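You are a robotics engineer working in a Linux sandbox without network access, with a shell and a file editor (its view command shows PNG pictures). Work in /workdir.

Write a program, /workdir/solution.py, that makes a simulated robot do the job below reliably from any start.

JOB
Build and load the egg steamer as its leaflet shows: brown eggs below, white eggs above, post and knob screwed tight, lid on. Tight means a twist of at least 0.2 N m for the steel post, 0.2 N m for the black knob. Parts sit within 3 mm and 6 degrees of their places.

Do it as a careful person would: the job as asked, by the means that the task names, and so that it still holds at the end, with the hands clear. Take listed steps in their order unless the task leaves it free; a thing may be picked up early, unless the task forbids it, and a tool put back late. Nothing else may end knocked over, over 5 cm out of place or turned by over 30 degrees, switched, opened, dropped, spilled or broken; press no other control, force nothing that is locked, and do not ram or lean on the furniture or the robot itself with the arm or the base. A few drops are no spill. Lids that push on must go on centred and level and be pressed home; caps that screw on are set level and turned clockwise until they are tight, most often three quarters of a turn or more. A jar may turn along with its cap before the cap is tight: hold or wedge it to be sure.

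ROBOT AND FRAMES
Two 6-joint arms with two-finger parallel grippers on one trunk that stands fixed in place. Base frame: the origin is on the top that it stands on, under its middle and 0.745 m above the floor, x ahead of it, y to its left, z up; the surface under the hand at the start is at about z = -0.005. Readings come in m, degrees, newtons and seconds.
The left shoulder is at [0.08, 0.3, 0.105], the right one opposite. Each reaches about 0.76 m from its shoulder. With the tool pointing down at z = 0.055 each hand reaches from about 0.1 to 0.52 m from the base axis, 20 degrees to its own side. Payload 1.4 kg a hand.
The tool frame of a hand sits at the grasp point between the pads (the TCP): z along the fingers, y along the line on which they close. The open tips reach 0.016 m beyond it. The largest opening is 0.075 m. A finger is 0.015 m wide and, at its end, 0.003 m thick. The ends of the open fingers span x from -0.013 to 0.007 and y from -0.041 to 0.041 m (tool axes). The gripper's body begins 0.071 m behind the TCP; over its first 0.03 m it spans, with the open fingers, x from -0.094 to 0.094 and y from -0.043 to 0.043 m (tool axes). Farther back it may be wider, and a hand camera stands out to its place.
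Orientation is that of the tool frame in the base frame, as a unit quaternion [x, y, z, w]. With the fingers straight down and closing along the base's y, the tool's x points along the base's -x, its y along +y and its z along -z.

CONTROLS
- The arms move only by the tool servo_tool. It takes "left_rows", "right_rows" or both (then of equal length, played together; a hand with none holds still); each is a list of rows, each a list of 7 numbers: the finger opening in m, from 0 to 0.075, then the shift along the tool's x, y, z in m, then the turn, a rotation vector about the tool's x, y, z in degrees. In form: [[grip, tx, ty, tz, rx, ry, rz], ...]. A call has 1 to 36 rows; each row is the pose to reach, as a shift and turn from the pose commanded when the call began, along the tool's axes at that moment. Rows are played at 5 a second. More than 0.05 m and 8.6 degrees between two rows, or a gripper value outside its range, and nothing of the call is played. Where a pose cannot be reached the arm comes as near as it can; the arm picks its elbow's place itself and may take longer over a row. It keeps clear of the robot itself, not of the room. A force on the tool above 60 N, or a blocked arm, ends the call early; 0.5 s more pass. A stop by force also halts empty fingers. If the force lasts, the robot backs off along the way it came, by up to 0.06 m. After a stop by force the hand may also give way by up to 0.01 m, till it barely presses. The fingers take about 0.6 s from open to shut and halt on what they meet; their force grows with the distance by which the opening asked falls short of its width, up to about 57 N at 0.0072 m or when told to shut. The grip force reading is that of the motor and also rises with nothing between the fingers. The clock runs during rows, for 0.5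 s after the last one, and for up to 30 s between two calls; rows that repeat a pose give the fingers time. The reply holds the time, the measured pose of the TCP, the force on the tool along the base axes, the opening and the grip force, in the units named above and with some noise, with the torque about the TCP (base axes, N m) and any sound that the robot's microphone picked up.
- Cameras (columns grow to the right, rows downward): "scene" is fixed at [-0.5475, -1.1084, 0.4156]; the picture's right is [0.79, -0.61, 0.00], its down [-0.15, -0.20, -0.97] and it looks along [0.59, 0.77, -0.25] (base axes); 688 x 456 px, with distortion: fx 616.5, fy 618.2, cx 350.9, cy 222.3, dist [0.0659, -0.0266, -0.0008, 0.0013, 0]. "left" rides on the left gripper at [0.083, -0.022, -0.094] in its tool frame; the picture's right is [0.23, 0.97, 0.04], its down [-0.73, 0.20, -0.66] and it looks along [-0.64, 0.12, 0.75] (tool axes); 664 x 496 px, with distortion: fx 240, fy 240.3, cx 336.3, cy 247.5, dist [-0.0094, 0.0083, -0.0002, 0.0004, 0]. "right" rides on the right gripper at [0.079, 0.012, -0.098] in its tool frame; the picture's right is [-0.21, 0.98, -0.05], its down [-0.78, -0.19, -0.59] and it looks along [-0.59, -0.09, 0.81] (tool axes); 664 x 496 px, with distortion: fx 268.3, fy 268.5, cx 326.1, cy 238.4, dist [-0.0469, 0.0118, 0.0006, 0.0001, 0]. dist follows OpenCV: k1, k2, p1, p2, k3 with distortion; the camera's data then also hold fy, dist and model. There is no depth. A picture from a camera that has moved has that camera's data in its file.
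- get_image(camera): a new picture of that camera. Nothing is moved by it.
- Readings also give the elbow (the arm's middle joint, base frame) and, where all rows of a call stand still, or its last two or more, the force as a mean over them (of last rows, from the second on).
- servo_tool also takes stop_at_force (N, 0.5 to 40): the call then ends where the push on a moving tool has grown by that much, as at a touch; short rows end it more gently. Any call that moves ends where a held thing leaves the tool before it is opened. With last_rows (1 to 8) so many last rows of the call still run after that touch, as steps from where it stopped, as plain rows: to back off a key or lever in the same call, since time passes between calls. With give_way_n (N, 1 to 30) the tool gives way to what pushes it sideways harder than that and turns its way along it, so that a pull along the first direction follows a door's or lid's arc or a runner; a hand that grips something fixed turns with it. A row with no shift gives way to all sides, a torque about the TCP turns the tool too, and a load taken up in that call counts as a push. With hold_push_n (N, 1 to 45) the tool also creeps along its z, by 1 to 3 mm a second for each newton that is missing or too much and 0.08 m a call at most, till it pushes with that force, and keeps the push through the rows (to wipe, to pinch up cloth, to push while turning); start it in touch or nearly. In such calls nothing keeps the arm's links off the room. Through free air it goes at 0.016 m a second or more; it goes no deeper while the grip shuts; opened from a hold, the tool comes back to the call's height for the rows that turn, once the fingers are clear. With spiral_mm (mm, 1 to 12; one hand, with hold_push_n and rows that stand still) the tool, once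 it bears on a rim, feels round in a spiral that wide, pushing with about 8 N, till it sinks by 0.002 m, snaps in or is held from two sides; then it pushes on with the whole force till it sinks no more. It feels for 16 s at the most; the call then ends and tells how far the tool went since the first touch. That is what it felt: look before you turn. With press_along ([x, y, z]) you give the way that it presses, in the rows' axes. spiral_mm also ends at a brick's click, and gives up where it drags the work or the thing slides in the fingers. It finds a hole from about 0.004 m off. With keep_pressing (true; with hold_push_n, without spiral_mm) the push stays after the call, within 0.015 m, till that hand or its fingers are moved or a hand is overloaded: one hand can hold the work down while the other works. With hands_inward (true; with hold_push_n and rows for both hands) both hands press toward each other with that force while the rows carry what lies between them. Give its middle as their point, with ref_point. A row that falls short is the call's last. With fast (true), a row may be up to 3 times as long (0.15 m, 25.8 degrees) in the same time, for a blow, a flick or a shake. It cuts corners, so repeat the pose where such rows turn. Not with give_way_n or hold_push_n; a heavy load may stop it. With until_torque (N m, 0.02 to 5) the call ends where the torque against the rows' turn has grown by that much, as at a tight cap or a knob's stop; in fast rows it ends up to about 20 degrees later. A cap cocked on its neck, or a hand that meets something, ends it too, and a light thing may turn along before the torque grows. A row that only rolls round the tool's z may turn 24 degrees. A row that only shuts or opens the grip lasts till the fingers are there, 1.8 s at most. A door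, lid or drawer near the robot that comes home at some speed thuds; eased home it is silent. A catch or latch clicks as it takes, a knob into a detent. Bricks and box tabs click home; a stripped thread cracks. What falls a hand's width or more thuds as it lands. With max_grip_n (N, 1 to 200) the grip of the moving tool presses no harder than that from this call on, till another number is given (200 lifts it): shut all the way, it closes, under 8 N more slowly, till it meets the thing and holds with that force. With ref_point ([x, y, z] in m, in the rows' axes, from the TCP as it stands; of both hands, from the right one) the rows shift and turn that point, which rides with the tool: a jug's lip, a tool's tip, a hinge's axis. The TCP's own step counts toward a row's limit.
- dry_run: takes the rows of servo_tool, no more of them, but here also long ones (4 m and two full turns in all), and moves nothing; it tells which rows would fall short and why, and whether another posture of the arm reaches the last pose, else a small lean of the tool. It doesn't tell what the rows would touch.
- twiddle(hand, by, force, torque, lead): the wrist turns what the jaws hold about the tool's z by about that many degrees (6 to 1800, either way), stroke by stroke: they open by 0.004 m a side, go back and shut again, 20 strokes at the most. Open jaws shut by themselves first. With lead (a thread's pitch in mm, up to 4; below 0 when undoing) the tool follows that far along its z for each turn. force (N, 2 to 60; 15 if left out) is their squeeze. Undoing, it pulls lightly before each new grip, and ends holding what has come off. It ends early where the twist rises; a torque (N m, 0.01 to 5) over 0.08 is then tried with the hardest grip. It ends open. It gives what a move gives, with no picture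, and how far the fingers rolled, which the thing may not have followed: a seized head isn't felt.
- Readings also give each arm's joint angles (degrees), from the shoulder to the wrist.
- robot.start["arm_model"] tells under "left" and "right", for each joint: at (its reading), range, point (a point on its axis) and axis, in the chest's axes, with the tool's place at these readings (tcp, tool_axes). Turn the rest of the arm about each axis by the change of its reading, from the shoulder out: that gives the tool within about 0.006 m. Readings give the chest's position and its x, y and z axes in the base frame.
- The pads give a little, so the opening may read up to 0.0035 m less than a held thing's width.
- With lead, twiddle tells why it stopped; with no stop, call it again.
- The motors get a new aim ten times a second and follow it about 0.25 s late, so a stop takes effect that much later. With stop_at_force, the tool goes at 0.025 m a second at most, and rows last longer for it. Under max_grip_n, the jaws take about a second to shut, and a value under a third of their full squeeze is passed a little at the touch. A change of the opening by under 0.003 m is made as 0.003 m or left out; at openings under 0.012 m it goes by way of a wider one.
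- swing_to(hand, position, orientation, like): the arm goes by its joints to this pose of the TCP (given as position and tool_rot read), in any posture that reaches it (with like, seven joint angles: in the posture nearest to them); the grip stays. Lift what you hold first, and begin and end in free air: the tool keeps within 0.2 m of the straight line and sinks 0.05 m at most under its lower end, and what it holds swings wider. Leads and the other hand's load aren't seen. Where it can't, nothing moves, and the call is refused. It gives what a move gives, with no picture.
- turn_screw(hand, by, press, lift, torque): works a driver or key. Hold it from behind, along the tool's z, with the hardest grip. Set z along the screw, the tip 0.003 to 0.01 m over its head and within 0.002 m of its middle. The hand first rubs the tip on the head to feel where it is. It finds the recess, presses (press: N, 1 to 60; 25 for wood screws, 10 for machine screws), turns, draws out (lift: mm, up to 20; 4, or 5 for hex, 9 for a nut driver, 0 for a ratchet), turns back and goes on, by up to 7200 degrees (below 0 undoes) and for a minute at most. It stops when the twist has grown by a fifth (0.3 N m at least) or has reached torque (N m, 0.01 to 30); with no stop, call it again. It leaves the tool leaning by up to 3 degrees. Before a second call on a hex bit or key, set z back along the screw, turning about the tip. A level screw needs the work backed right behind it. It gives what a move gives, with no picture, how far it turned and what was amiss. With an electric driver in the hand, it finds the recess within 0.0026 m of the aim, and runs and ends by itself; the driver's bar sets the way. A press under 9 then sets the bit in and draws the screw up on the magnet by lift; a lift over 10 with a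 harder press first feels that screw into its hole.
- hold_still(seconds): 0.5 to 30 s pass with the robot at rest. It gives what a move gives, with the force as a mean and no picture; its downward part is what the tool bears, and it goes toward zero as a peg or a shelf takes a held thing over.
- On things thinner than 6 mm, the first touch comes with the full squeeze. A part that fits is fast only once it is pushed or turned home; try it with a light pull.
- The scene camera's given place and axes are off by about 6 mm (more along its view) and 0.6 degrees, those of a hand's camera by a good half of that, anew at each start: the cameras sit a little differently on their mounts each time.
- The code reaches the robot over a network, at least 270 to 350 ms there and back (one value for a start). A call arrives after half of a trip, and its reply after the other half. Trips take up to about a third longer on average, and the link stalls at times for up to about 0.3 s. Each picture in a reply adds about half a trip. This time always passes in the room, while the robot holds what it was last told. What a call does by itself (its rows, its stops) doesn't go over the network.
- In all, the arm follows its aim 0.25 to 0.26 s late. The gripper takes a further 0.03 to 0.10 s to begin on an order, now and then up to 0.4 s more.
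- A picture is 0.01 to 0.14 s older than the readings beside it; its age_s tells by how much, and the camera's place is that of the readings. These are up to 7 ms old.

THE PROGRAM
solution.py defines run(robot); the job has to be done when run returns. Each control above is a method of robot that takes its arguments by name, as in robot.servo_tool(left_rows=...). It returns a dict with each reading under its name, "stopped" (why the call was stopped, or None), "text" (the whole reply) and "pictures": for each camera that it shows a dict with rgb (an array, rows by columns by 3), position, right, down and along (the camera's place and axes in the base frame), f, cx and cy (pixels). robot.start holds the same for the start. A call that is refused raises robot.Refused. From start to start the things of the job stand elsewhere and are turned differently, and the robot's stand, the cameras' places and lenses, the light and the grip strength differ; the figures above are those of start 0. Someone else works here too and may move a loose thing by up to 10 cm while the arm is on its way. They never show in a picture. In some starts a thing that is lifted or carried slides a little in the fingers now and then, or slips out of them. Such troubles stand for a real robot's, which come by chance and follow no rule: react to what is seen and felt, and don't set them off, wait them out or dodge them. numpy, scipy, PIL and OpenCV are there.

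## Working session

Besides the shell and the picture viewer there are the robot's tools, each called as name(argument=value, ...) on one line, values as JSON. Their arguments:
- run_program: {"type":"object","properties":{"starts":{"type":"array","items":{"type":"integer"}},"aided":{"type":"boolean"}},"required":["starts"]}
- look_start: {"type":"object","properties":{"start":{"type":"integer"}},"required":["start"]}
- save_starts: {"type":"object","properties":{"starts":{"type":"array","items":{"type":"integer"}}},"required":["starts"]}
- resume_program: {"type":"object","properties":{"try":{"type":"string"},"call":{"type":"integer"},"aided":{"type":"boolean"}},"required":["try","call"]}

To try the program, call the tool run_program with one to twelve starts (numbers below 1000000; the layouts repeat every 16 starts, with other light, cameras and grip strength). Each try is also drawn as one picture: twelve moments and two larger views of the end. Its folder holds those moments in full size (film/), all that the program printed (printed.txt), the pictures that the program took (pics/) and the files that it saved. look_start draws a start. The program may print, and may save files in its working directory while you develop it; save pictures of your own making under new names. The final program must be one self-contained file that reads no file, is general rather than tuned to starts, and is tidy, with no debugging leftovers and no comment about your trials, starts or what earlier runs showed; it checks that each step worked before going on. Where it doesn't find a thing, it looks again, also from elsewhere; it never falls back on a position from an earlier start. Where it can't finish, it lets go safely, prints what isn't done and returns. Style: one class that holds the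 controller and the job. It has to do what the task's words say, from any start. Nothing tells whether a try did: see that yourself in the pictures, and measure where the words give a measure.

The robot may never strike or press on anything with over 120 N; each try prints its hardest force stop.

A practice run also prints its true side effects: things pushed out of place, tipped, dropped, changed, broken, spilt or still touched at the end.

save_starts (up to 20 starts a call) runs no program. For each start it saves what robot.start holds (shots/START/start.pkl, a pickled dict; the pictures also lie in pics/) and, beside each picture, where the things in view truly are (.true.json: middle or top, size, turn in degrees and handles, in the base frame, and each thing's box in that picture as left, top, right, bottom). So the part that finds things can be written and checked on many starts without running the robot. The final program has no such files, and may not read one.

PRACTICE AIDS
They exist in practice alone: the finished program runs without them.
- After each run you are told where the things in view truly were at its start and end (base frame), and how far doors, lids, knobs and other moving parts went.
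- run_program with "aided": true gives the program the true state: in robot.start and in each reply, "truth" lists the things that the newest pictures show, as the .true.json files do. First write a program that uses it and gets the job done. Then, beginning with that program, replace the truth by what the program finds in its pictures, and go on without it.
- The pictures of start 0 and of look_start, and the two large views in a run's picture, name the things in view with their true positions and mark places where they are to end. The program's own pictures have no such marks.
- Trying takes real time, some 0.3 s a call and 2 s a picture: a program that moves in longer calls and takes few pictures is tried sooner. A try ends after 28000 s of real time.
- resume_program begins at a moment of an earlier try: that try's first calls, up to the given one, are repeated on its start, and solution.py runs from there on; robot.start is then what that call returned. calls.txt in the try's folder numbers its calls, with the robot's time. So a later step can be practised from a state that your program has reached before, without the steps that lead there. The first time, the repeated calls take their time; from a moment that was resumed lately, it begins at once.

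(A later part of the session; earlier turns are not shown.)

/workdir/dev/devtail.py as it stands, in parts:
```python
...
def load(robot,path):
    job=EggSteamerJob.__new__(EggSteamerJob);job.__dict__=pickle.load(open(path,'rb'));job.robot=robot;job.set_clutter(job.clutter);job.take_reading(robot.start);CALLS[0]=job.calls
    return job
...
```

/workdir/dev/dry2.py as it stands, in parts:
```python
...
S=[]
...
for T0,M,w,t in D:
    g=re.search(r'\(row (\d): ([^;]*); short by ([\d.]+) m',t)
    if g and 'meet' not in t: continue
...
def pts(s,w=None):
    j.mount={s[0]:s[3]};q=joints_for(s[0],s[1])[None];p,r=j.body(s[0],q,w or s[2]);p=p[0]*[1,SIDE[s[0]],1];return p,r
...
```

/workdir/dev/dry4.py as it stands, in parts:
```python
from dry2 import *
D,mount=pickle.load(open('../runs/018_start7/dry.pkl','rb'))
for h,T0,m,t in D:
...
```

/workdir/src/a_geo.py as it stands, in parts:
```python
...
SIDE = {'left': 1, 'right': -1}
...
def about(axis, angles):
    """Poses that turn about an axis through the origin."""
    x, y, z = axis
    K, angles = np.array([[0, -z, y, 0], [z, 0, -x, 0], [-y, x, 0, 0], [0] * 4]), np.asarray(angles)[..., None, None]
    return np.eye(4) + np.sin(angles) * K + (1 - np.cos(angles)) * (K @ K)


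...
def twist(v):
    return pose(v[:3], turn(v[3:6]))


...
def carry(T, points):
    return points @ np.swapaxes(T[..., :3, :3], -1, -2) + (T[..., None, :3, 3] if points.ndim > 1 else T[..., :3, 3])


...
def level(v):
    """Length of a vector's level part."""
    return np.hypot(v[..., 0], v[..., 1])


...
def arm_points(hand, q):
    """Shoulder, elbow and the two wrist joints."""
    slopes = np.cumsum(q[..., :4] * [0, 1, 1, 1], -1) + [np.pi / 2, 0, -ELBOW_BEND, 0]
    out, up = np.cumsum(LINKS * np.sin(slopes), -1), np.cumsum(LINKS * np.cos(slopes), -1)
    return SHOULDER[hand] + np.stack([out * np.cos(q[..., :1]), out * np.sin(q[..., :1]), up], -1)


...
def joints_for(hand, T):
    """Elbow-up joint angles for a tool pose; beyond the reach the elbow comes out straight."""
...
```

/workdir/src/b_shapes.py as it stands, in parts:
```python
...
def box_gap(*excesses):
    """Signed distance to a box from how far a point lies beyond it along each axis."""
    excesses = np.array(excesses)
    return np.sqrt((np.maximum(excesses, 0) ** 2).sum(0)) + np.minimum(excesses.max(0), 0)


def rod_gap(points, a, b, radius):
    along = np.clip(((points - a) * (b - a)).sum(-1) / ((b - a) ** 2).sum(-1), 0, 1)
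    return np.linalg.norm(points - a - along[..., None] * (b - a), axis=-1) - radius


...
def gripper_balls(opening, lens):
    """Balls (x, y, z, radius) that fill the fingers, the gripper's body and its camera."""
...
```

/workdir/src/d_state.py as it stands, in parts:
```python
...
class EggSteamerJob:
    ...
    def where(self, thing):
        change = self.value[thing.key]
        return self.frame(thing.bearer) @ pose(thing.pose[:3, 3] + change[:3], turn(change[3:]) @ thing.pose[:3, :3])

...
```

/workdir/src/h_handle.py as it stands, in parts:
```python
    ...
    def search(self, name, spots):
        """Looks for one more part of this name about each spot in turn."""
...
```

View /workdir/dev/m.png

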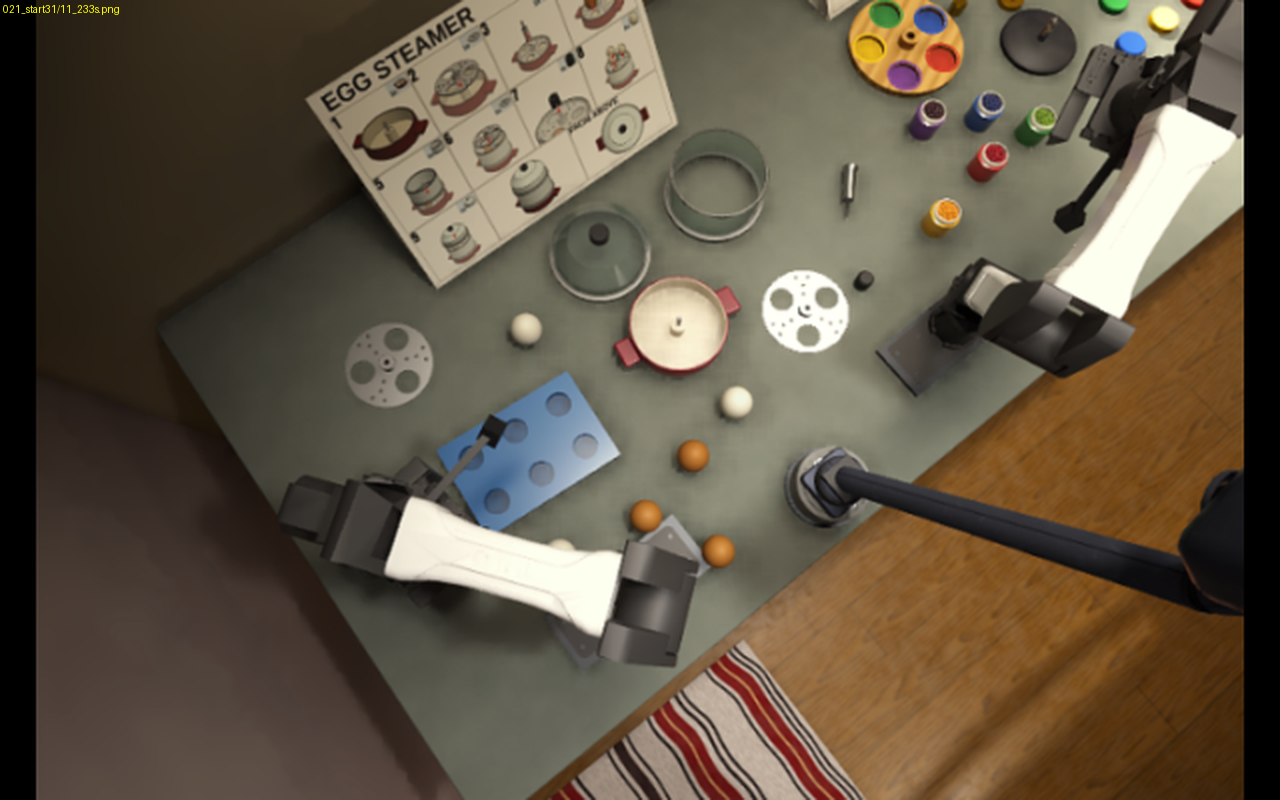

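```bash
cd /workdir; python3 - <<'E'
import pickle,re,collections
D,m=pickle.load(open('runs/021_start31/dry.pkl','rb'))
C=collections.Counter(re.sub(r'-?[\d.]+(?=[ ,\]])(?! \()','N',t) for *_,t in D)
for t,n in C.most_common(14): print(n,t[:600].replace('\n',' | '));print()
E
grep -h approach runs/019_start60/notes.txt | awk 'NR%14==0' | cut -c1-170 | head -16; grep -n -i 'meet' runs/019_start53/notes.txt | head -5 | cut -c1-400; cat dev/devtail.py dev/x4.py
```

```text
121 left hand would fall short: row N, 2 (row 1: the arm would meet the robot's body; short by N m and N degrees; no clear posture reaches the last pose from here)

109 left hand would fall short: row 2 (row 2: the arm would meet the robot's body; short by N m and N degrees; no clear posture reaches the last pose from here; it does with the tool turned by [N, N, N] degrees about the base axes)

98 left hand would fall short: row N, 2 (row 1: the arm would meet the robot's body; short by N m and N degrees; no clear posture reaches the last pose from here; it does with the tool turned by [N, N, N] degrees about the base axes)

66 left hand would fall short: row 2 (row 2: the arm would meet the robot's body; short by N m and N degrees; no clear posture reaches the last pose from here)

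40 every row is in reach

16 left hand would fall short: row N, 2 (row 1: the arm would meet the robot's body; short by N m and N degrees; another posture of the arm reaches the last pose)

11 left hand would fall short: row 2 (row 2: the arm would meet the robot's body; short by N m and N degrees; another posture of the arm reaches the last pose)

4 left hand would fall short: row 1 (row 1: joint N at its end (N is at the shoulder); short by N m and N degrees; another posture of the arm reaches the last pose)

3 left hand would fall short: row N, 2 (row 1: joint N at its end (N is at the shoulder); short by N m and N degrees; no clear posture reaches the last pose from here; it does with the tool turned by [N, N, N] degrees about the base axes)

1 left hand would fall short: row N, 2 (row 1: joint N at its end (N is at the shoulder); short by N m and N degrees; another posture of the arm reaches the last pose)

1 left hand would fall short: row 1 (row 1: the arm would meet the robot's body; short by N m and N degrees; another posture of the arm reaches the last pose)

86 approach [-0.44 -0.39 -0.15] dq [-0.06 -0.07  0.11  0.02 -0.04  0.05] sag [-0.07 -0.37 -0.01 -0.31 -0.45 -0.02] F [0.4, 0.4, 0.6]
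125 approach [ 0.26  4.84 19.1 ] dq [ 0.05 -1.1  -1.37 -0.79 -0.17  1.21] sag [-2.04  2.5   2.5   2.5  -2.5  -2.5 ] F [-4.2, -3.9, 11.9]
168 approach [-0.23 -0.67 -0.74] dq [-0.11  0.08  0.18 -0.11  0.14  0.05] sag [-0.16 -0.34  0.05 -0.14  0.38 -0.08] F [0.2, -0.4, 2.5]
211 approach [-0.48  0.56  0.55] dq [ 0.29 -0.35  0.08  0.08  0.18  0.05] sag [ 0.01 -0.33  0.12  0.03  0.02 -0.07] F [1.0, 0.9, 2.2]
337 approach [ 0.63 -0.43  0.26] dq [-0.21  0.29 -0.23  0.05 -0.22 -0.25] sag [-0.32  0.16  0.   -0.08 -0.21 -0.5 ] F [0.7, 1.3, 0.8]
404 approach [ 0.83 -0.42  0.67] dq [ 0.04 -0.15 -0.08 -0.09  0.12  0.23] sag [-0.42  0.03  0.14 -0.43 -0.02 -0.22] F [0.5, 0.0, 1.0]
454 approach [-0.1  -0.34  1.2 ] dq [ 0.01 -0.19  0.05 -0.06  0.14 -0.15] sag [0. 0. 0. 0. 0. 0.] F [-0.1, 1.6, 1.3]
532 approach [-1.11  1.7  -2.74] dq [-0.13  0.61  0.12  0.14 -0.76  0.06] sag [-0.29  0.06  0.18 -0.24 -0.26 -0.29] F [-0.5, 2.0, 0.3]
574 approach [-0.02  0.18  1.7 ] dq [ 0.   -0.2  -0.19  0.38 -0.04 -0.1 ] sag [-0.36  0.11  0.1  -0.25 -0.36 -0.49] F [0.3, 1.3, 1.0]
633 approach [-0.08  0.75  0.02] dq [-0.02 -0.06  0.03  0.05 -0.24  0.01] sag [-0.41 -0.13  0.06  0.01 -0.24 -0.61] F [1.0, 0.8, 1.2]
731 approach [-0.36  0.75  0.13] dq [ 0.07 -0.02 -0.01  0.15 -0.13 -0.  ] sag [-0.76 -0.13  0.17 -0.02 -0.24 -0.84] F [0.5, 1.0, 1.6]
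811 approach [ 0.53  0.06 -0.65] dq [-0.01  0.12  0.08 -0.18 -0.14 -0.17] sag [-0.74 -0.32  0.22 -0.13 -0.31 -0.87] F [-0.7, 1.7, 0.1]
909 approach [ 0.34  0.99 -0.6 ] dq [ 0.59 -0.01  0.15 -0.1   0.27  0.32] sag [-0.61 -0.27  0.14 -0.02 -0.1  -0.88] F [-0.6, 1.3, -0.4]
994 approach [-0.29  3.17 -3.58] dq [1.35 0.05 0.64 0.06 0.64 1.04] sag [ 0.04 -0.65  0.83 -0.28 -0.45 -0.07] F [-1.2, 2.1, 1.1]
1028 approach [ 0.37 -0.95 -0.29] dq [-0.25  0.27 -0.03 -0.14 -0.07 -0.16] sag [-1.71  0.49 -0.2   0.18 -0.71 -1.91] F [1.6, 2.5, 0.2]
1082 approach [ 0.27 -0.43 -0.18] dq [-0.23  0.03 -0.04 -0.05 -0.36 -0.35] sag [-0.56 -0.47  0.48 -0.44 -0.75 -0.79] F [-0.7, 0.5, 2.1]
562:340 EXTRA servo_tool {'left hand out of reach, approached as far as the arm can': "row 3 (row 3: the arm would meet the robot's body; short by 0.004 m and 1.0 degrees)"}
587:353 EXTRA servo_tool {'right hand out of reach, approached as far as the arm can': "row 3 (row 3: the arm would meet the robot's body; short by 0.005 m and 0.0 degrees)"}
611:365 EXTRA servo_tool {'left hand out of reach, approached as far as the arm can': "row 4 (row 4: the arm would meet the robot's body; short by 0.004 m and 0.0 degrees)"}
635:376 EXTRA servo_tool {'left hand out of reach, approached as far as the arm can': "row 4 (row 4: the arm would meet the robot's body; short by 0.005 m and 0.0 degrees)"}

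# ---- dev only
import pickle,os,time,sys,traceback
np.set_printoptions(precision=2,suppress=True,linewidth=220)
LOG=open('notes.txt','w');CALLS=[0];TRUTH={};JOB=[None]
def note(*a):
    print(CALLS[0],*['%.2f'%x if isinstance(x,(float,np.floating)) else x for x in a],file=LOG,flush=True)
class Spy:
    def __init__(s,r): s.r=r;s.start=r.start;s.Refused=r.Refused
    def __getattr__(s,n):
        def f(**k):
            CALLS[0]+=1
            r=getattr(s.r,n)(**k);s.last=r
            if r.get('truth'): TRUTH['t']=r['truth']
            extra={a:b for a,b in r.items() if a not in('text','truth','pictures','time_s') and not a.startswith(('left_','right_','chest','left joints','right joints')) and b}
            if extra: note('EXTRA',n,extra)
            return r
        return f
def true_of(job,t):
    c=[o for o in TRUTH.get('t',[]) if o['name']==t.name]
    if not c: return None
    o=min(c,key=lambda o:np.linalg.norm(np.multiply(o['centre'],1000)-job.middle(t)))
    return [round(x*1000,1) for x in o['centre']],o['tilt'],o['yaw'],[round(x*1000,1) for x in o['foot_top_z']]
def screw_truth(job,t):
    a,b=true_of(job,t),true_of(job,job.base)
    return a and b and ('rel',(a[2]-b[2])%360,'z',a[3][0],'base',b[0][:2],b[2])
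def tell(job,*ts):
    for t in ts: note('  est',t.name,job.middle(t),'z0 %.1f tilt %.1f'%(job.where(t)[2,3],tilt(job.where(t))/DEG),'true',true_of(job,t))
def save(job,tag):
    d={k:v for k,v in job.__dict__.items() if k not in('robot','clutter_gaps','reading','latest','first_views')};d['first_views']={h:SimpleNamespace(**{k:x for k,x in v.__dict__.items() if k in('camera','focus','centre','lens','free')}) for h,v in job.first_views.items()};d['calls']=CALLS[0]
    pickle.dump(d,open(f'job_{tag}.pkl','wb'));note('SAVED',tag)
def load(robot,path):
    job=EggSteamerJob.__new__(EggSteamerJob);job.__dict__=pickle.load(open(path,'rb'));job.robot=robot;job.set_clutter(job.clutter);job.take_reading(robot.start);CALLS[0]=job.calls
    return job
def overlay(job,v,k=2,gamma=.8):
    im=cv2.resize((255*(np.asarray(v.picture['rgb'])/255)**gamma).astype(np.uint8),None,fx=k,fy=k,interpolation=cv2.INTER_CUBIC)
    for t in job.things:
        M=inverse(job.camera(v))@job.where(t);L=job.visible_lines(v,t)(M,job.scale)
        for p in project(v,carry(M,L[:,:3]*job.scale)): cv2.circle(im,tuple((((p+.5)*k-.5)*16).astype(int)),18,(0,255,0),-1,cv2.LINE_AA,4)
    return im if v.camera=='scene' else np.ascontiguousarray(im[::-1,::-1])
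_view,_look=EggSteamerJob.view,EggSteamerJob.look
LAST=[None]
def view(s,c):
    LAST[0]=v=_view(s,c);JOB[0]=s;v.call=CALLS[0]
    if c in SIDE:
        d=untwist(inverse(tool_at(c,v.q)@s.mount[c])@v.given)
        if np.abs(d[3:]).max()>.25*DEG: note('CREEP',d[:3],d[3:]/DEG)
    if s.things:
        d={k:x for k,x in s.__dict__.items() if k not in('robot','clutter_gaps','reading','clutter','first_views','latest')}
        os.makedirs('st',exist_ok=True);pickle.dump((d,c,getattr(v,'sway',0),TRUTH.get('t')),open('st/%03d.pkl'%CALLS[0],'wb'))
    return v
def show_view(s,v):
    os.makedirs('ov',exist_ok=True);cv2.imwrite('ov/%03d.jpg'%v.call,overlay(s,v)[...,::-1]);return 'ov %d'%v.call
def look(s,h,*ts,**k):
    r=_look(s,h,*ts,**k);note('look',h,r);tell(s,*ts)
    os.makedirs('ov',exist_ok=True);cv2.imwrite('ov/%03d.jpg'%CALLS[0],overlay(s,LAST[0])[...,::-1])
    return r
EggSteamerJob.view,EggSteamerJob.look=view,look
def run(robot):
    try: experiment(Spy(robot))
    except Exception:
        note(traceback.format_exc());print(traceback.format_exc().splitlines()[-1])
def experiment(robot):
    import glob
    if robot.start['time_s']>1:
        c=[f for f in glob.glob('/workdir/runs/*/job_*_t%.1f.pkl'%robot.start['time_s'])]
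        job=load(robot,sorted(c)[-1])
    else:
        job=EggSteamerJob(robot);job.done=0
    def keep():
        job.command('hold_still',seconds=.5)
        save(job,'%02d_c%d_t%.1f'%(job.done,CALLS[0],job.reading['time_s']))
    _le=EggSteamerJob.load_egg
    def le(s,n): _le(s,n);keep()
    EggSteamerJob.load_egg=le
    for name,f,*a in job.steps()[job.done:]:
        note('STEP',name,job.reading['time_s'],time.strftime('%X'))
        if not job.attempt(f,*a): print('FAILED',name);break
        job.done+=1;keep()
    job.attempt(job.stand_clear)
ATTEMPTS=4
```

```bash
cd /workdir; cat src/i_job.py src/z_run.py
```

```text
    # ------------------------------------------------------------ the steps of the leaflet

    def seated(self, name):
        return sorted((thing for thing in self.named(name) if thing.seat), key=lambda thing: self.where(thing)[2, 3])

    def check_seat(self, plan, shift, degrees):
        """Looks whether a thing that was let go sits this near to its seat."""
        thing, seat = plan.thing, self.frame(plan.seat.bearer) @ plan.pose
        T = pose((*seat[:2, 3], self.where(thing)[2, 3]), self.where(thing)[:3, :3])
        self.put(thing, thing.bearer, T, spread((0.5, 0.5, 1.5), 2))
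        shown = self.look(plan.hand, *self.steamer(), thing)[-1]
        off = inverse(self.frame(plan.seat.bearer) @ plan.pose) @ self.where(thing)
        note('SEAT', thing.name, shown, off[:3, 3], tilt(off) / DEG)
        if shown is False or np.linalg.norm(off[:3, 3]) > shift or tilt(off) > degrees * DEG:
            raise RuntimeError(f'the {thing.name} does not sit in its place')
        thing.seat = plan.seat
        self.pin(thing)

    def pin(self, thing):
        """Notes that a seated thing is at its seat, within the play that it has there."""
        seat = self.frame(thing.bearer) @ thing.seat.pose
        heading = bearing((inverse(seat) @ self.where(thing))[:3, 0])
        self.put(thing, thing.bearer, seat @ about(Z, heading), spread((0.3, 0.3, 0.5), (0.2, 0.2, 3)))

    def fit_rack(self, tier):
        lower = self.seated('egg rack')
        heading = bearing((inverse(self.where(self.base)) @ self.where(lower[0]))[:3, 0]) if lower else 30 * DEG
        turns = heading + np.arange(0, 360, 120 if lower else 60) * DEG
        plan = self.fetch('egg rack', [self.seat('rack', self.base, pose(Z * SEAT_HEIGHTS[tier]), turns)])
        self.thread_on(plan, (STUD + 14.5) * self.scale)
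        self.glide(plan.hand, self.tool_for(plan, -2), step=5)
        self.release(plan)
        self.check_seat(plan, 2.5, 2.5)

    def start_screw(self, name):
        kind = name.split()[-1]
        plan = self.fetch(name, [self.seat(kind, self.base, pose(Z * SEAT_HEIGHTS[kind]))])
        self.thread_on(plan, STUD * self.scale)
        self.glide(plan.hand, self.tool_for(plan, 1), step=3)
        note('ONSTUD', (inverse(self.where(self.base) @ plan.pose) @ self.where(plan.thing))[:3, 3])
        self.release(plan)
        self.check_seat(plan, 8, 4)

    def roll(self, hand, tool, axis, start, end, push=0):
        """Swings the tool clockwise about a plumb axis from one angle to another. Gives the torque against it."""
        angles = np.linspace(start, end, 3 + int(abs(end - start) / (13 * DEG)))[1:]
        self.trace(hand, self.joints(hand, swung(tool, axis, -angles)), push)
        return self.reading[hand + '_ft_torque'][2]

    def screw(self, thing, height, snug):
        """Turns a screw stroke by stroke till it is tight or takes no more torque. Gives the torque reached."""
        hand, grasp, span = self.plan_stroke(thing, height * self.scale)
        if hand is None:
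            raise RuntimeError(f'neither hand can turn the {thing.name}')
        note('STROKE', hand, span / DEG, tilt(grasp @ FINGERS_DOWN) / DEG)
        self.park(OTHER[hand])
        self.jaws[hand] = self.jaw_gap(thing)
        self.travel(hand, self.joints(hand, raised(self.where(thing) @ grasp, 22)))
        self.look(hand, *self.steamer())
        tool, axis, marks = self.where(thing) @ grasp, self.where(thing)[:3, 3], np.linspace(0, span / 2, 6)
        self.settle(hand, raised(tool, 6), 1.5)
        idle = np.mean([self.roll(hand, raised(tool, 4), axis, *ends) for ends in zip(marks, marks[1:])])
        note('IDLE', idle)
        angle, torques = marks[-1], []
        for _ in range(int(14 * 360 * DEG / span)):
            self.roll(hand, raised(tool, 4), axis, angle, 0)
            self.settle(hand, tool, 1)
            self.set_jaws(hand, 0)
            if self.opening[hand] < 12:
                raise RuntimeError(f'the {thing.name} is not between the fingers')
            note('SHUT', self.opening[hand], self.reading[hand + '_grip_force'])
            angle, done = 0, False
            while angle < span - DEG and not done:
                start, angle = angle, min(span, angle + (5 if snug else 21) * DEG)
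                torques.append(self.roll(hand, tool, axis, start, angle, 12 + 1.2 * len(torques) if snug else 6) - idle)
                note('ROLL', angle / DEG, torques[-1], self.reading[hand + '_contact_force'], screw_truth(self, thing))
                snug = max(torques[-3:]) > 0.1
                torques = torques if snug else []
                done = sum(np.greater(torques, 1.5 * TIGHT)) > 1 or len(torques) > 13
            self.set_jaws(hand, self.jaw_gap(thing))
            if done:
                self.glide(hand, raised(self.tool(hand), 22))
                return sorted(torques)[-2]
        raise RuntimeError(f'the {thing.name} turns without getting tight')

    def tighten(self, name, *heights):
        """Screws a part home, gripping it at each of these heights till one gives ample torque."""
        thing, torque = self.seated(name)[0], 0
        for height in heights:
            if torque < 1.5 * TIGHT:
                torque = max(torque, self.screw(thing, height, torque > 0))
        note('TIGHT', name, torque)
        if torque < 1.15 * TIGHT:
            raise RuntimeError(f'the {name} took only {torque:.2f} N m')

    def find_holes(self):
        """Finds how the base and the top rack are turned, since they may have gone round with a screw."""
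        rack, views = self.seated('egg rack')[-1], self.find_steamer()
        guesses = [(self.where(rack) @ rest, spread(0.3, (0.2, 0.2, 5))) for rest in rest_poses('rack', False)]
        if self.rethink(views, rack, guesses) < SUPPORT['rack']:
            raise RuntimeError("the rack's holes are not to be seen")

    def load_egg(self, name):
        rack = self.seated('egg rack')[-1]
        holes = [pose(HOLE_CIRCLE * turn(Z * third)[:, 0] + Z * SEAT_HEIGHTS['egg']) for third in np.arange(3) * 120 * DEG]
        seats = [seat for seat in (self.seat('egg', rack, hole) for hole in holes)
                 if all(apart(seat.pose, egg.seat.pose) > 20 for egg in self.seated(name))]
        plan = self.fetch(name, seats)
        self.set_down(plan)
        self.check_seat(plan, 5, 15)

    def load_eggs(self, name):
        """Fills the top rack, looks at its eggs from the sides and sets those anew that lean."""
        rack = self.seated('egg rack')[-1]
        for allowed in (3.5, 4, 4.5, 5, 5.5):
            while len(self.seated(name)) < KIT[name]:
                self.load_egg(name)
            eggs = self.seated(name)
            for egg in eggs:
                self.put(egg, rack, self.where(egg), spread(0.7, (8, 8, 0.1)))
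            for view in self.look_about(self.middle(rack) + 18 * Z, 55, 4, low=True):
                for thing in [rack] + eggs:
                    self.sight(view, thing)
                note(show_view(self, view))
            note('LEAN', *['%.1f/%s' % (tilt(self.where(egg)) / DEG, (true_of(self, egg) or '--')[1]) for egg in eggs])
            leaning = [egg for egg in eggs if tilt(self.where(egg)) > allowed * DEG]
            if not leaning:
                return
            for egg in leaning:
                egg.seat, egg.studied = None, True
        raise RuntimeError(f'a {name} keeps leaning')

    def fit_glass(self, name):
        kind = name.split()[-1]
        bearer = (self.seated('glass collar') or [self.base])[0]
        plan = self.fetch(name, [self.seat(kind, bearer, pose(Z * SEAT_HEIGHTS[kind]))])
        self.thread_on(plan, SKIRT * self.scale, 7)
        self.release(plan)
        self.check_seat(plan, 2.5, 1.5)

    # ------------------------------------------------------------ the job

    def free_hand(self, hand, keep):
        """Lifts what a hand holds and, unless it is kept, sets it aside. Else looks for what it has lost, and draws it back."""
        thing = self.held(hand)
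        if thing and self.grips(hand, thing):
            self.glide(hand, raised(self.tool(hand), HOLDS[thing.kind].entry * (apart(self.where(thing), self.where(self.base)) < 60)))
            if not keep:
                grasp = inverse(self.where(thing)) @ self.tool(hand)
                seat = min(self.free_seats(thing, 60), key=lambda seat: self.placing(hand, thing, grasp, seat)[0])
                self.errand = SimpleNamespace(hand=hand, thing=thing, grasp=grasp, seat=seat)
                self.bring_over(self.errand)
                self.put_aside(self.errand)
            return
        self.set_jaws(hand, min(75, self.opening[hand] + 12))
        if thing:
            self.put(thing, 'table', pose((*self.middle(thing)[:2], self.table)), resting_spread(thing.kind, False))
        self.travel(hand, self.standoff(hand, self.tool(hand), 50))
        if thing:
            self.relocate(thing)

    def steps(self):
        return [('finding the parts', self.survey),
                ('the lower rack', self.fit_rack, 'lower rack'),
                ('setting the post on its stud', self.start_screw, 'steel post'),
                ('tightening the post', self.tighten, 'steel post', 34, 2),
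                ("finding the lower rack's holes", self.find_holes),
                ('the brown eggs', self.load_eggs, 'brown egg'),
                ('the collar', self.fit_glass, 'glass collar'),
                ('the upper rack', self.fit_rack, 'upper rack'),
                ('setting the knob on the post', self.start_screw, 'black knob'),
                ('tightening the knob', self.tighten, 'black knob', 12, 7),
                ("finding the upper rack's holes", self.find_holes),
                ('the white eggs', self.load_eggs, 'white egg'),
                ('the lid', self.fit_glass, 'glass lid')]

    def attempt(self, step, *arguments):
        """Tries a step till it works, freeing the hands after each mishap. Tells if it did."""
        self.forget_mishaps()
        for mishaps in range(ATTEMPTS):
            try:
                for hand in SIDE if mishaps else ():
                    self.free_hand(hand, keep=mishaps % 3)
                step(*arguments)
                return True
            except (RuntimeError, ValueError, self.robot.Refused) as trouble:
                note('TROUBLE', trouble, '' if isinstance(trouble, RuntimeError) else traceback.format_exc())
                print(f'Trouble: {trouble}')
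        return False

    def stand_clear(self):
        for hand in SIDE:
            self.free_hand(hand, keep=False)
        for hand in SIDE:
            self.park(hand)

    def work(self):
        left = list(itertools.dropwhile(lambda step: self.attempt(*step[1:]), self.steps()))
        if not self.attempt(self.stand_clear):
            left.append(('drawing the hands back',))
        print('Not done: ' + ', '.join(step[0] for step in left) if left else 'The steamer is built and loaded.')


def run(robot):
    EggSteamerJob(robot).work()
```

```bash
cd /workdir/dev; cat > dry6.py <<'E'
from dry2 import *
D,mount=pickle.load(open('../runs/018_start7/dry.pkl','rb'))
for h,T0,m,t in D:
    g=re.search(r'short by ([\d.]+) m',t);short=float(g[1])*1000 if g else 0
    if not g or 'body' in t: S.append((h,T0@twist(m*(1-short/np.linalg.norm(m[:3]))),60,mount[h],int(short>0)))
P=np.array([pts(s,75)[0] for s in S]);r=pts(S[0])[1];stop=np.array([s[4] for s in S]);n=len(r)
Q=np.array([joints_for(s[0],s[1]) for s in S]);A=np.array([arm_points(s[0],q)*[1,SIDE[s[0]],1] for s,q in zip(S,Q)])[:,None]
B=gripper_balls(75,np.zeros(3));grp=np.r_[np.where(B[:,2]>-60,0,np.where(B[:,2]>-100,1,2)),[4]*6];grp[len(B)-3:len(B)]=3
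x,y,z=np.moveaxis(P,-1,0)
def G(a):
    O=np.array([box_gap(np.abs(x-60)-a[0],np.abs(y-300)-a[1],z-a[2]),rod_gap(P,np.array([60,300,0]),np.array([60,300,a[3]]),a[4]),
      np.linalg.norm(P-A[...,0,:],axis=-1)-a[5],np.where(grp==4,99,rod_gap(P,A[...,0,:],A[...,1,:],a[6])),rod_gap(P,0*Z,500*Z+a[7]*X,a[8]),rod_gap(P,0*Z,a[9]*Z,a[10]),rod_gap(P,0*Z,a[11]*Z,a[12])])
    O=O-r-np.r_[0,a[13:17]][grp]
    return np.stack([O[...,grp==k].min(-1) for k in range(5)],-1)
a0=np.r_[56,120,60,105,50,60,46,-60,38,35,66,105,48,0,0,0,0.]
def res(a):
    g=G(a).min((0,2));return np.r_[np.where(stop>0,g*np.where(stop==2,1,.6),2*np.minimum(g,0)),(a-a0)/30]
def rep(a):
    g=G(a);m=g.min((0,2));print(a)
    for k in(1,2): print(k,np.percentile(m[stop==k],[1,5,25,50,75,95,99]))
    print('free',np.sort(m[stop==0])[:12]);print(((g==m[None,:,None])&(stop>0)[None,:,None]).sum(1))
rep(a0);a=a0
for fs in(10,3): a=least_squares(res,a,loss='cauchy',f_scale=fs,max_nfev=25).x
rep(a)
E
OMP_NUM_THREADS=1 timeout 500 python3 dry6.py
```

```text
[ 56. 120.  60. 105.  50.  60.  46. -60.  38.  35.  66. 105.  48.   0.   0.   0.   0.]
1 [-37.   -30.3  -17.07 -10.98  -8.84  -6.07  -2.86]
2 [-23.55 -21.44 -15.95 -10.43  -4.21   1.28   4.18]
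free [-26.78 -25.75 -25.55 -21.15 -21.08 -20.74 -19.45 -18.41 -17.49 -17.49 -17.49 -17.37]
[[ 88   0   0   0   0]
 [  0   0   0   0   0]
 [267   5   0  54   0]
 [  0   0   0 164   0]
 [  0  24   0  12  38]
 [ 11   6   0   0   0]
 [ 24  32   0   3   1]]
[  37.38  106.82   62.09  104.64   49.19   50.26   36.77 -126.05   36.4    19.26   60.24   93.86   32.47    3.15   -0.     -7.55   -0.7 ]
1 [-7.93 -4.49 -1.18  0.52  2.31  8.24 12.84]
2 [-5.58 -4.82 -2.05 -0.34  1.95  6.5  11.53]
free [-10.15  -8.45  -8.25  -8.12  -7.4   -6.85  -4.09  -3.96  -3.86  -2.94  -2.16  -1.8 ]
[[147   0   0   0   0]
 [  0   0   0   0   0]
 [231  21   0  45   0]
 [  0   0   0 136   0]
 [  0  42   0  14  24]
 [ 20   7   0   0   0]
 [ 15  25   0   2   0]]
```

```bash
cd /workdir/dev; sed '/^def G/,$d' dry6.py > dry7.py; cat >> dry7.py <<'E'
sd=np.array([SIDE[s[0]] for s in S])[:,None]
L=carry(about(Z,-Q[:,0]),(P-[60,300,105])*np.stack([1+0*sd,sd,1+0*sd],-1))-[20,0,0]
U=carry(about(Y,-Q[:,1]),L)
def bx(p,c,h,r): return box_gap(*np.moveaxis(np.abs(p-c)-h+abs(r),-1,0))-abs(r)
def G(a):
    O=np.array([box_gap(np.abs(x-60)-a[0],np.abs(y-300)-a[1],z-a[2]),bx(L,a[17:20],a[20:23],a[3]),np.where(grp==4,99,bx(U,a[23:26],a[26:29],a[4])),
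      rod_gap(P,a[5]*X,500*Z+a[7]*X,a[8]),box_gap(level(P)-a[10],z-a[9]),box_gap(level(P)-a[12],z-a[11])])
    O=O-r-np.r_[a[6],a[13:17]][grp]
    return np.stack([O[...,grp==k].min(-1) for k in range(5)],-1)
a0=np.r_[37,107,62,10,10,0,0,-100,30,35,66,105,40,0,0,0,0., -10,0,-5,42,36,36, 0,0,132,32,36,165]
def res(a):
    g=G(a).min((0,2));return np.r_[np.where(stop>0,g*np.where(stop==2,1,.6),2*np.minimum(g,0)),(a-a0)/20]
def rep(a):
    g=G(a);m=g.min((0,2));print(a.round())
    for k in(1,2): print(k,np.percentile(m[stop==k],[1,5,25,50,75,95,99]))
    print('free',np.sort(m[stop==0])[:12])
    for i in range(len(g)):
        for k in range(5):
            s=(g[i,:,k]==m)&(stop>0)
            if s.sum()>4: print(i,k,s.sum(),np.percentile(m[s],[0,10,50,90,100]).round(1),'free',g[i,stop==0,k].min().round(1))
a=a0
for fs in(10,3): a=least_squares(res,a,loss='cauchy',f_scale=fs,max_nfev=20).x
rep(a)
E
OMP_NUM_THREADS=1 timeout 550 python3 dry7.py
```

```text
[  45.  120.   75.  174.   54.   30.  -13. -124.   38.   35.   75.  117.   48.  -14.  -24.  -25.  -18.   33.   -4.   20.  188.    4.  195.   10.    9.  121.   42.   65.  176.]
1 [-7.55 -4.94 -1.25  0.35  2.5   6.19 10.21]
2 [-5.54 -4.37 -1.71 -0.21  2.01  7.15 10.28]
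free [-7.56 -7.27 -6.93 -6.9  -4.28 -2.69 -2.02 -2.02 -1.71 -1.   -0.8  -0.76]
0 0 115 [-5.4 -2.9  0.3  3.7 11.2] free -7.3
1 0 72 [-1.7 -0.9  0.9  2.7  5.9] free 1.2
1 1 180 [-4.8 -2.3 -0.2  3.1  9.4] free -4.3
2 0 27 [-8.5 -5.8 -0.2  2.8  3.3] free 1.9
2 3 182 [-11.   -5.    0.2   7.2  10.2] free -2.7
3 1 57 [-4.4 -2.7  0.7  3.5  6.4] free -7.6
3 3 12 [-4.8 -4.7 -2.2  1.4  3.3] free 3.7
3 4 17 [-11.9 -10.   -0.4  12.6  15.6] free 3.9
4 0 7 [-3.4 -1.9 -0.4  4.   6.9] free -0.3
5 0 29 [-6.9 -3.2 -1.   4.9  6.3] free -1.0
5 1 22 [-0.9  0.   2.2  5.6 13.6] free 1.3
```

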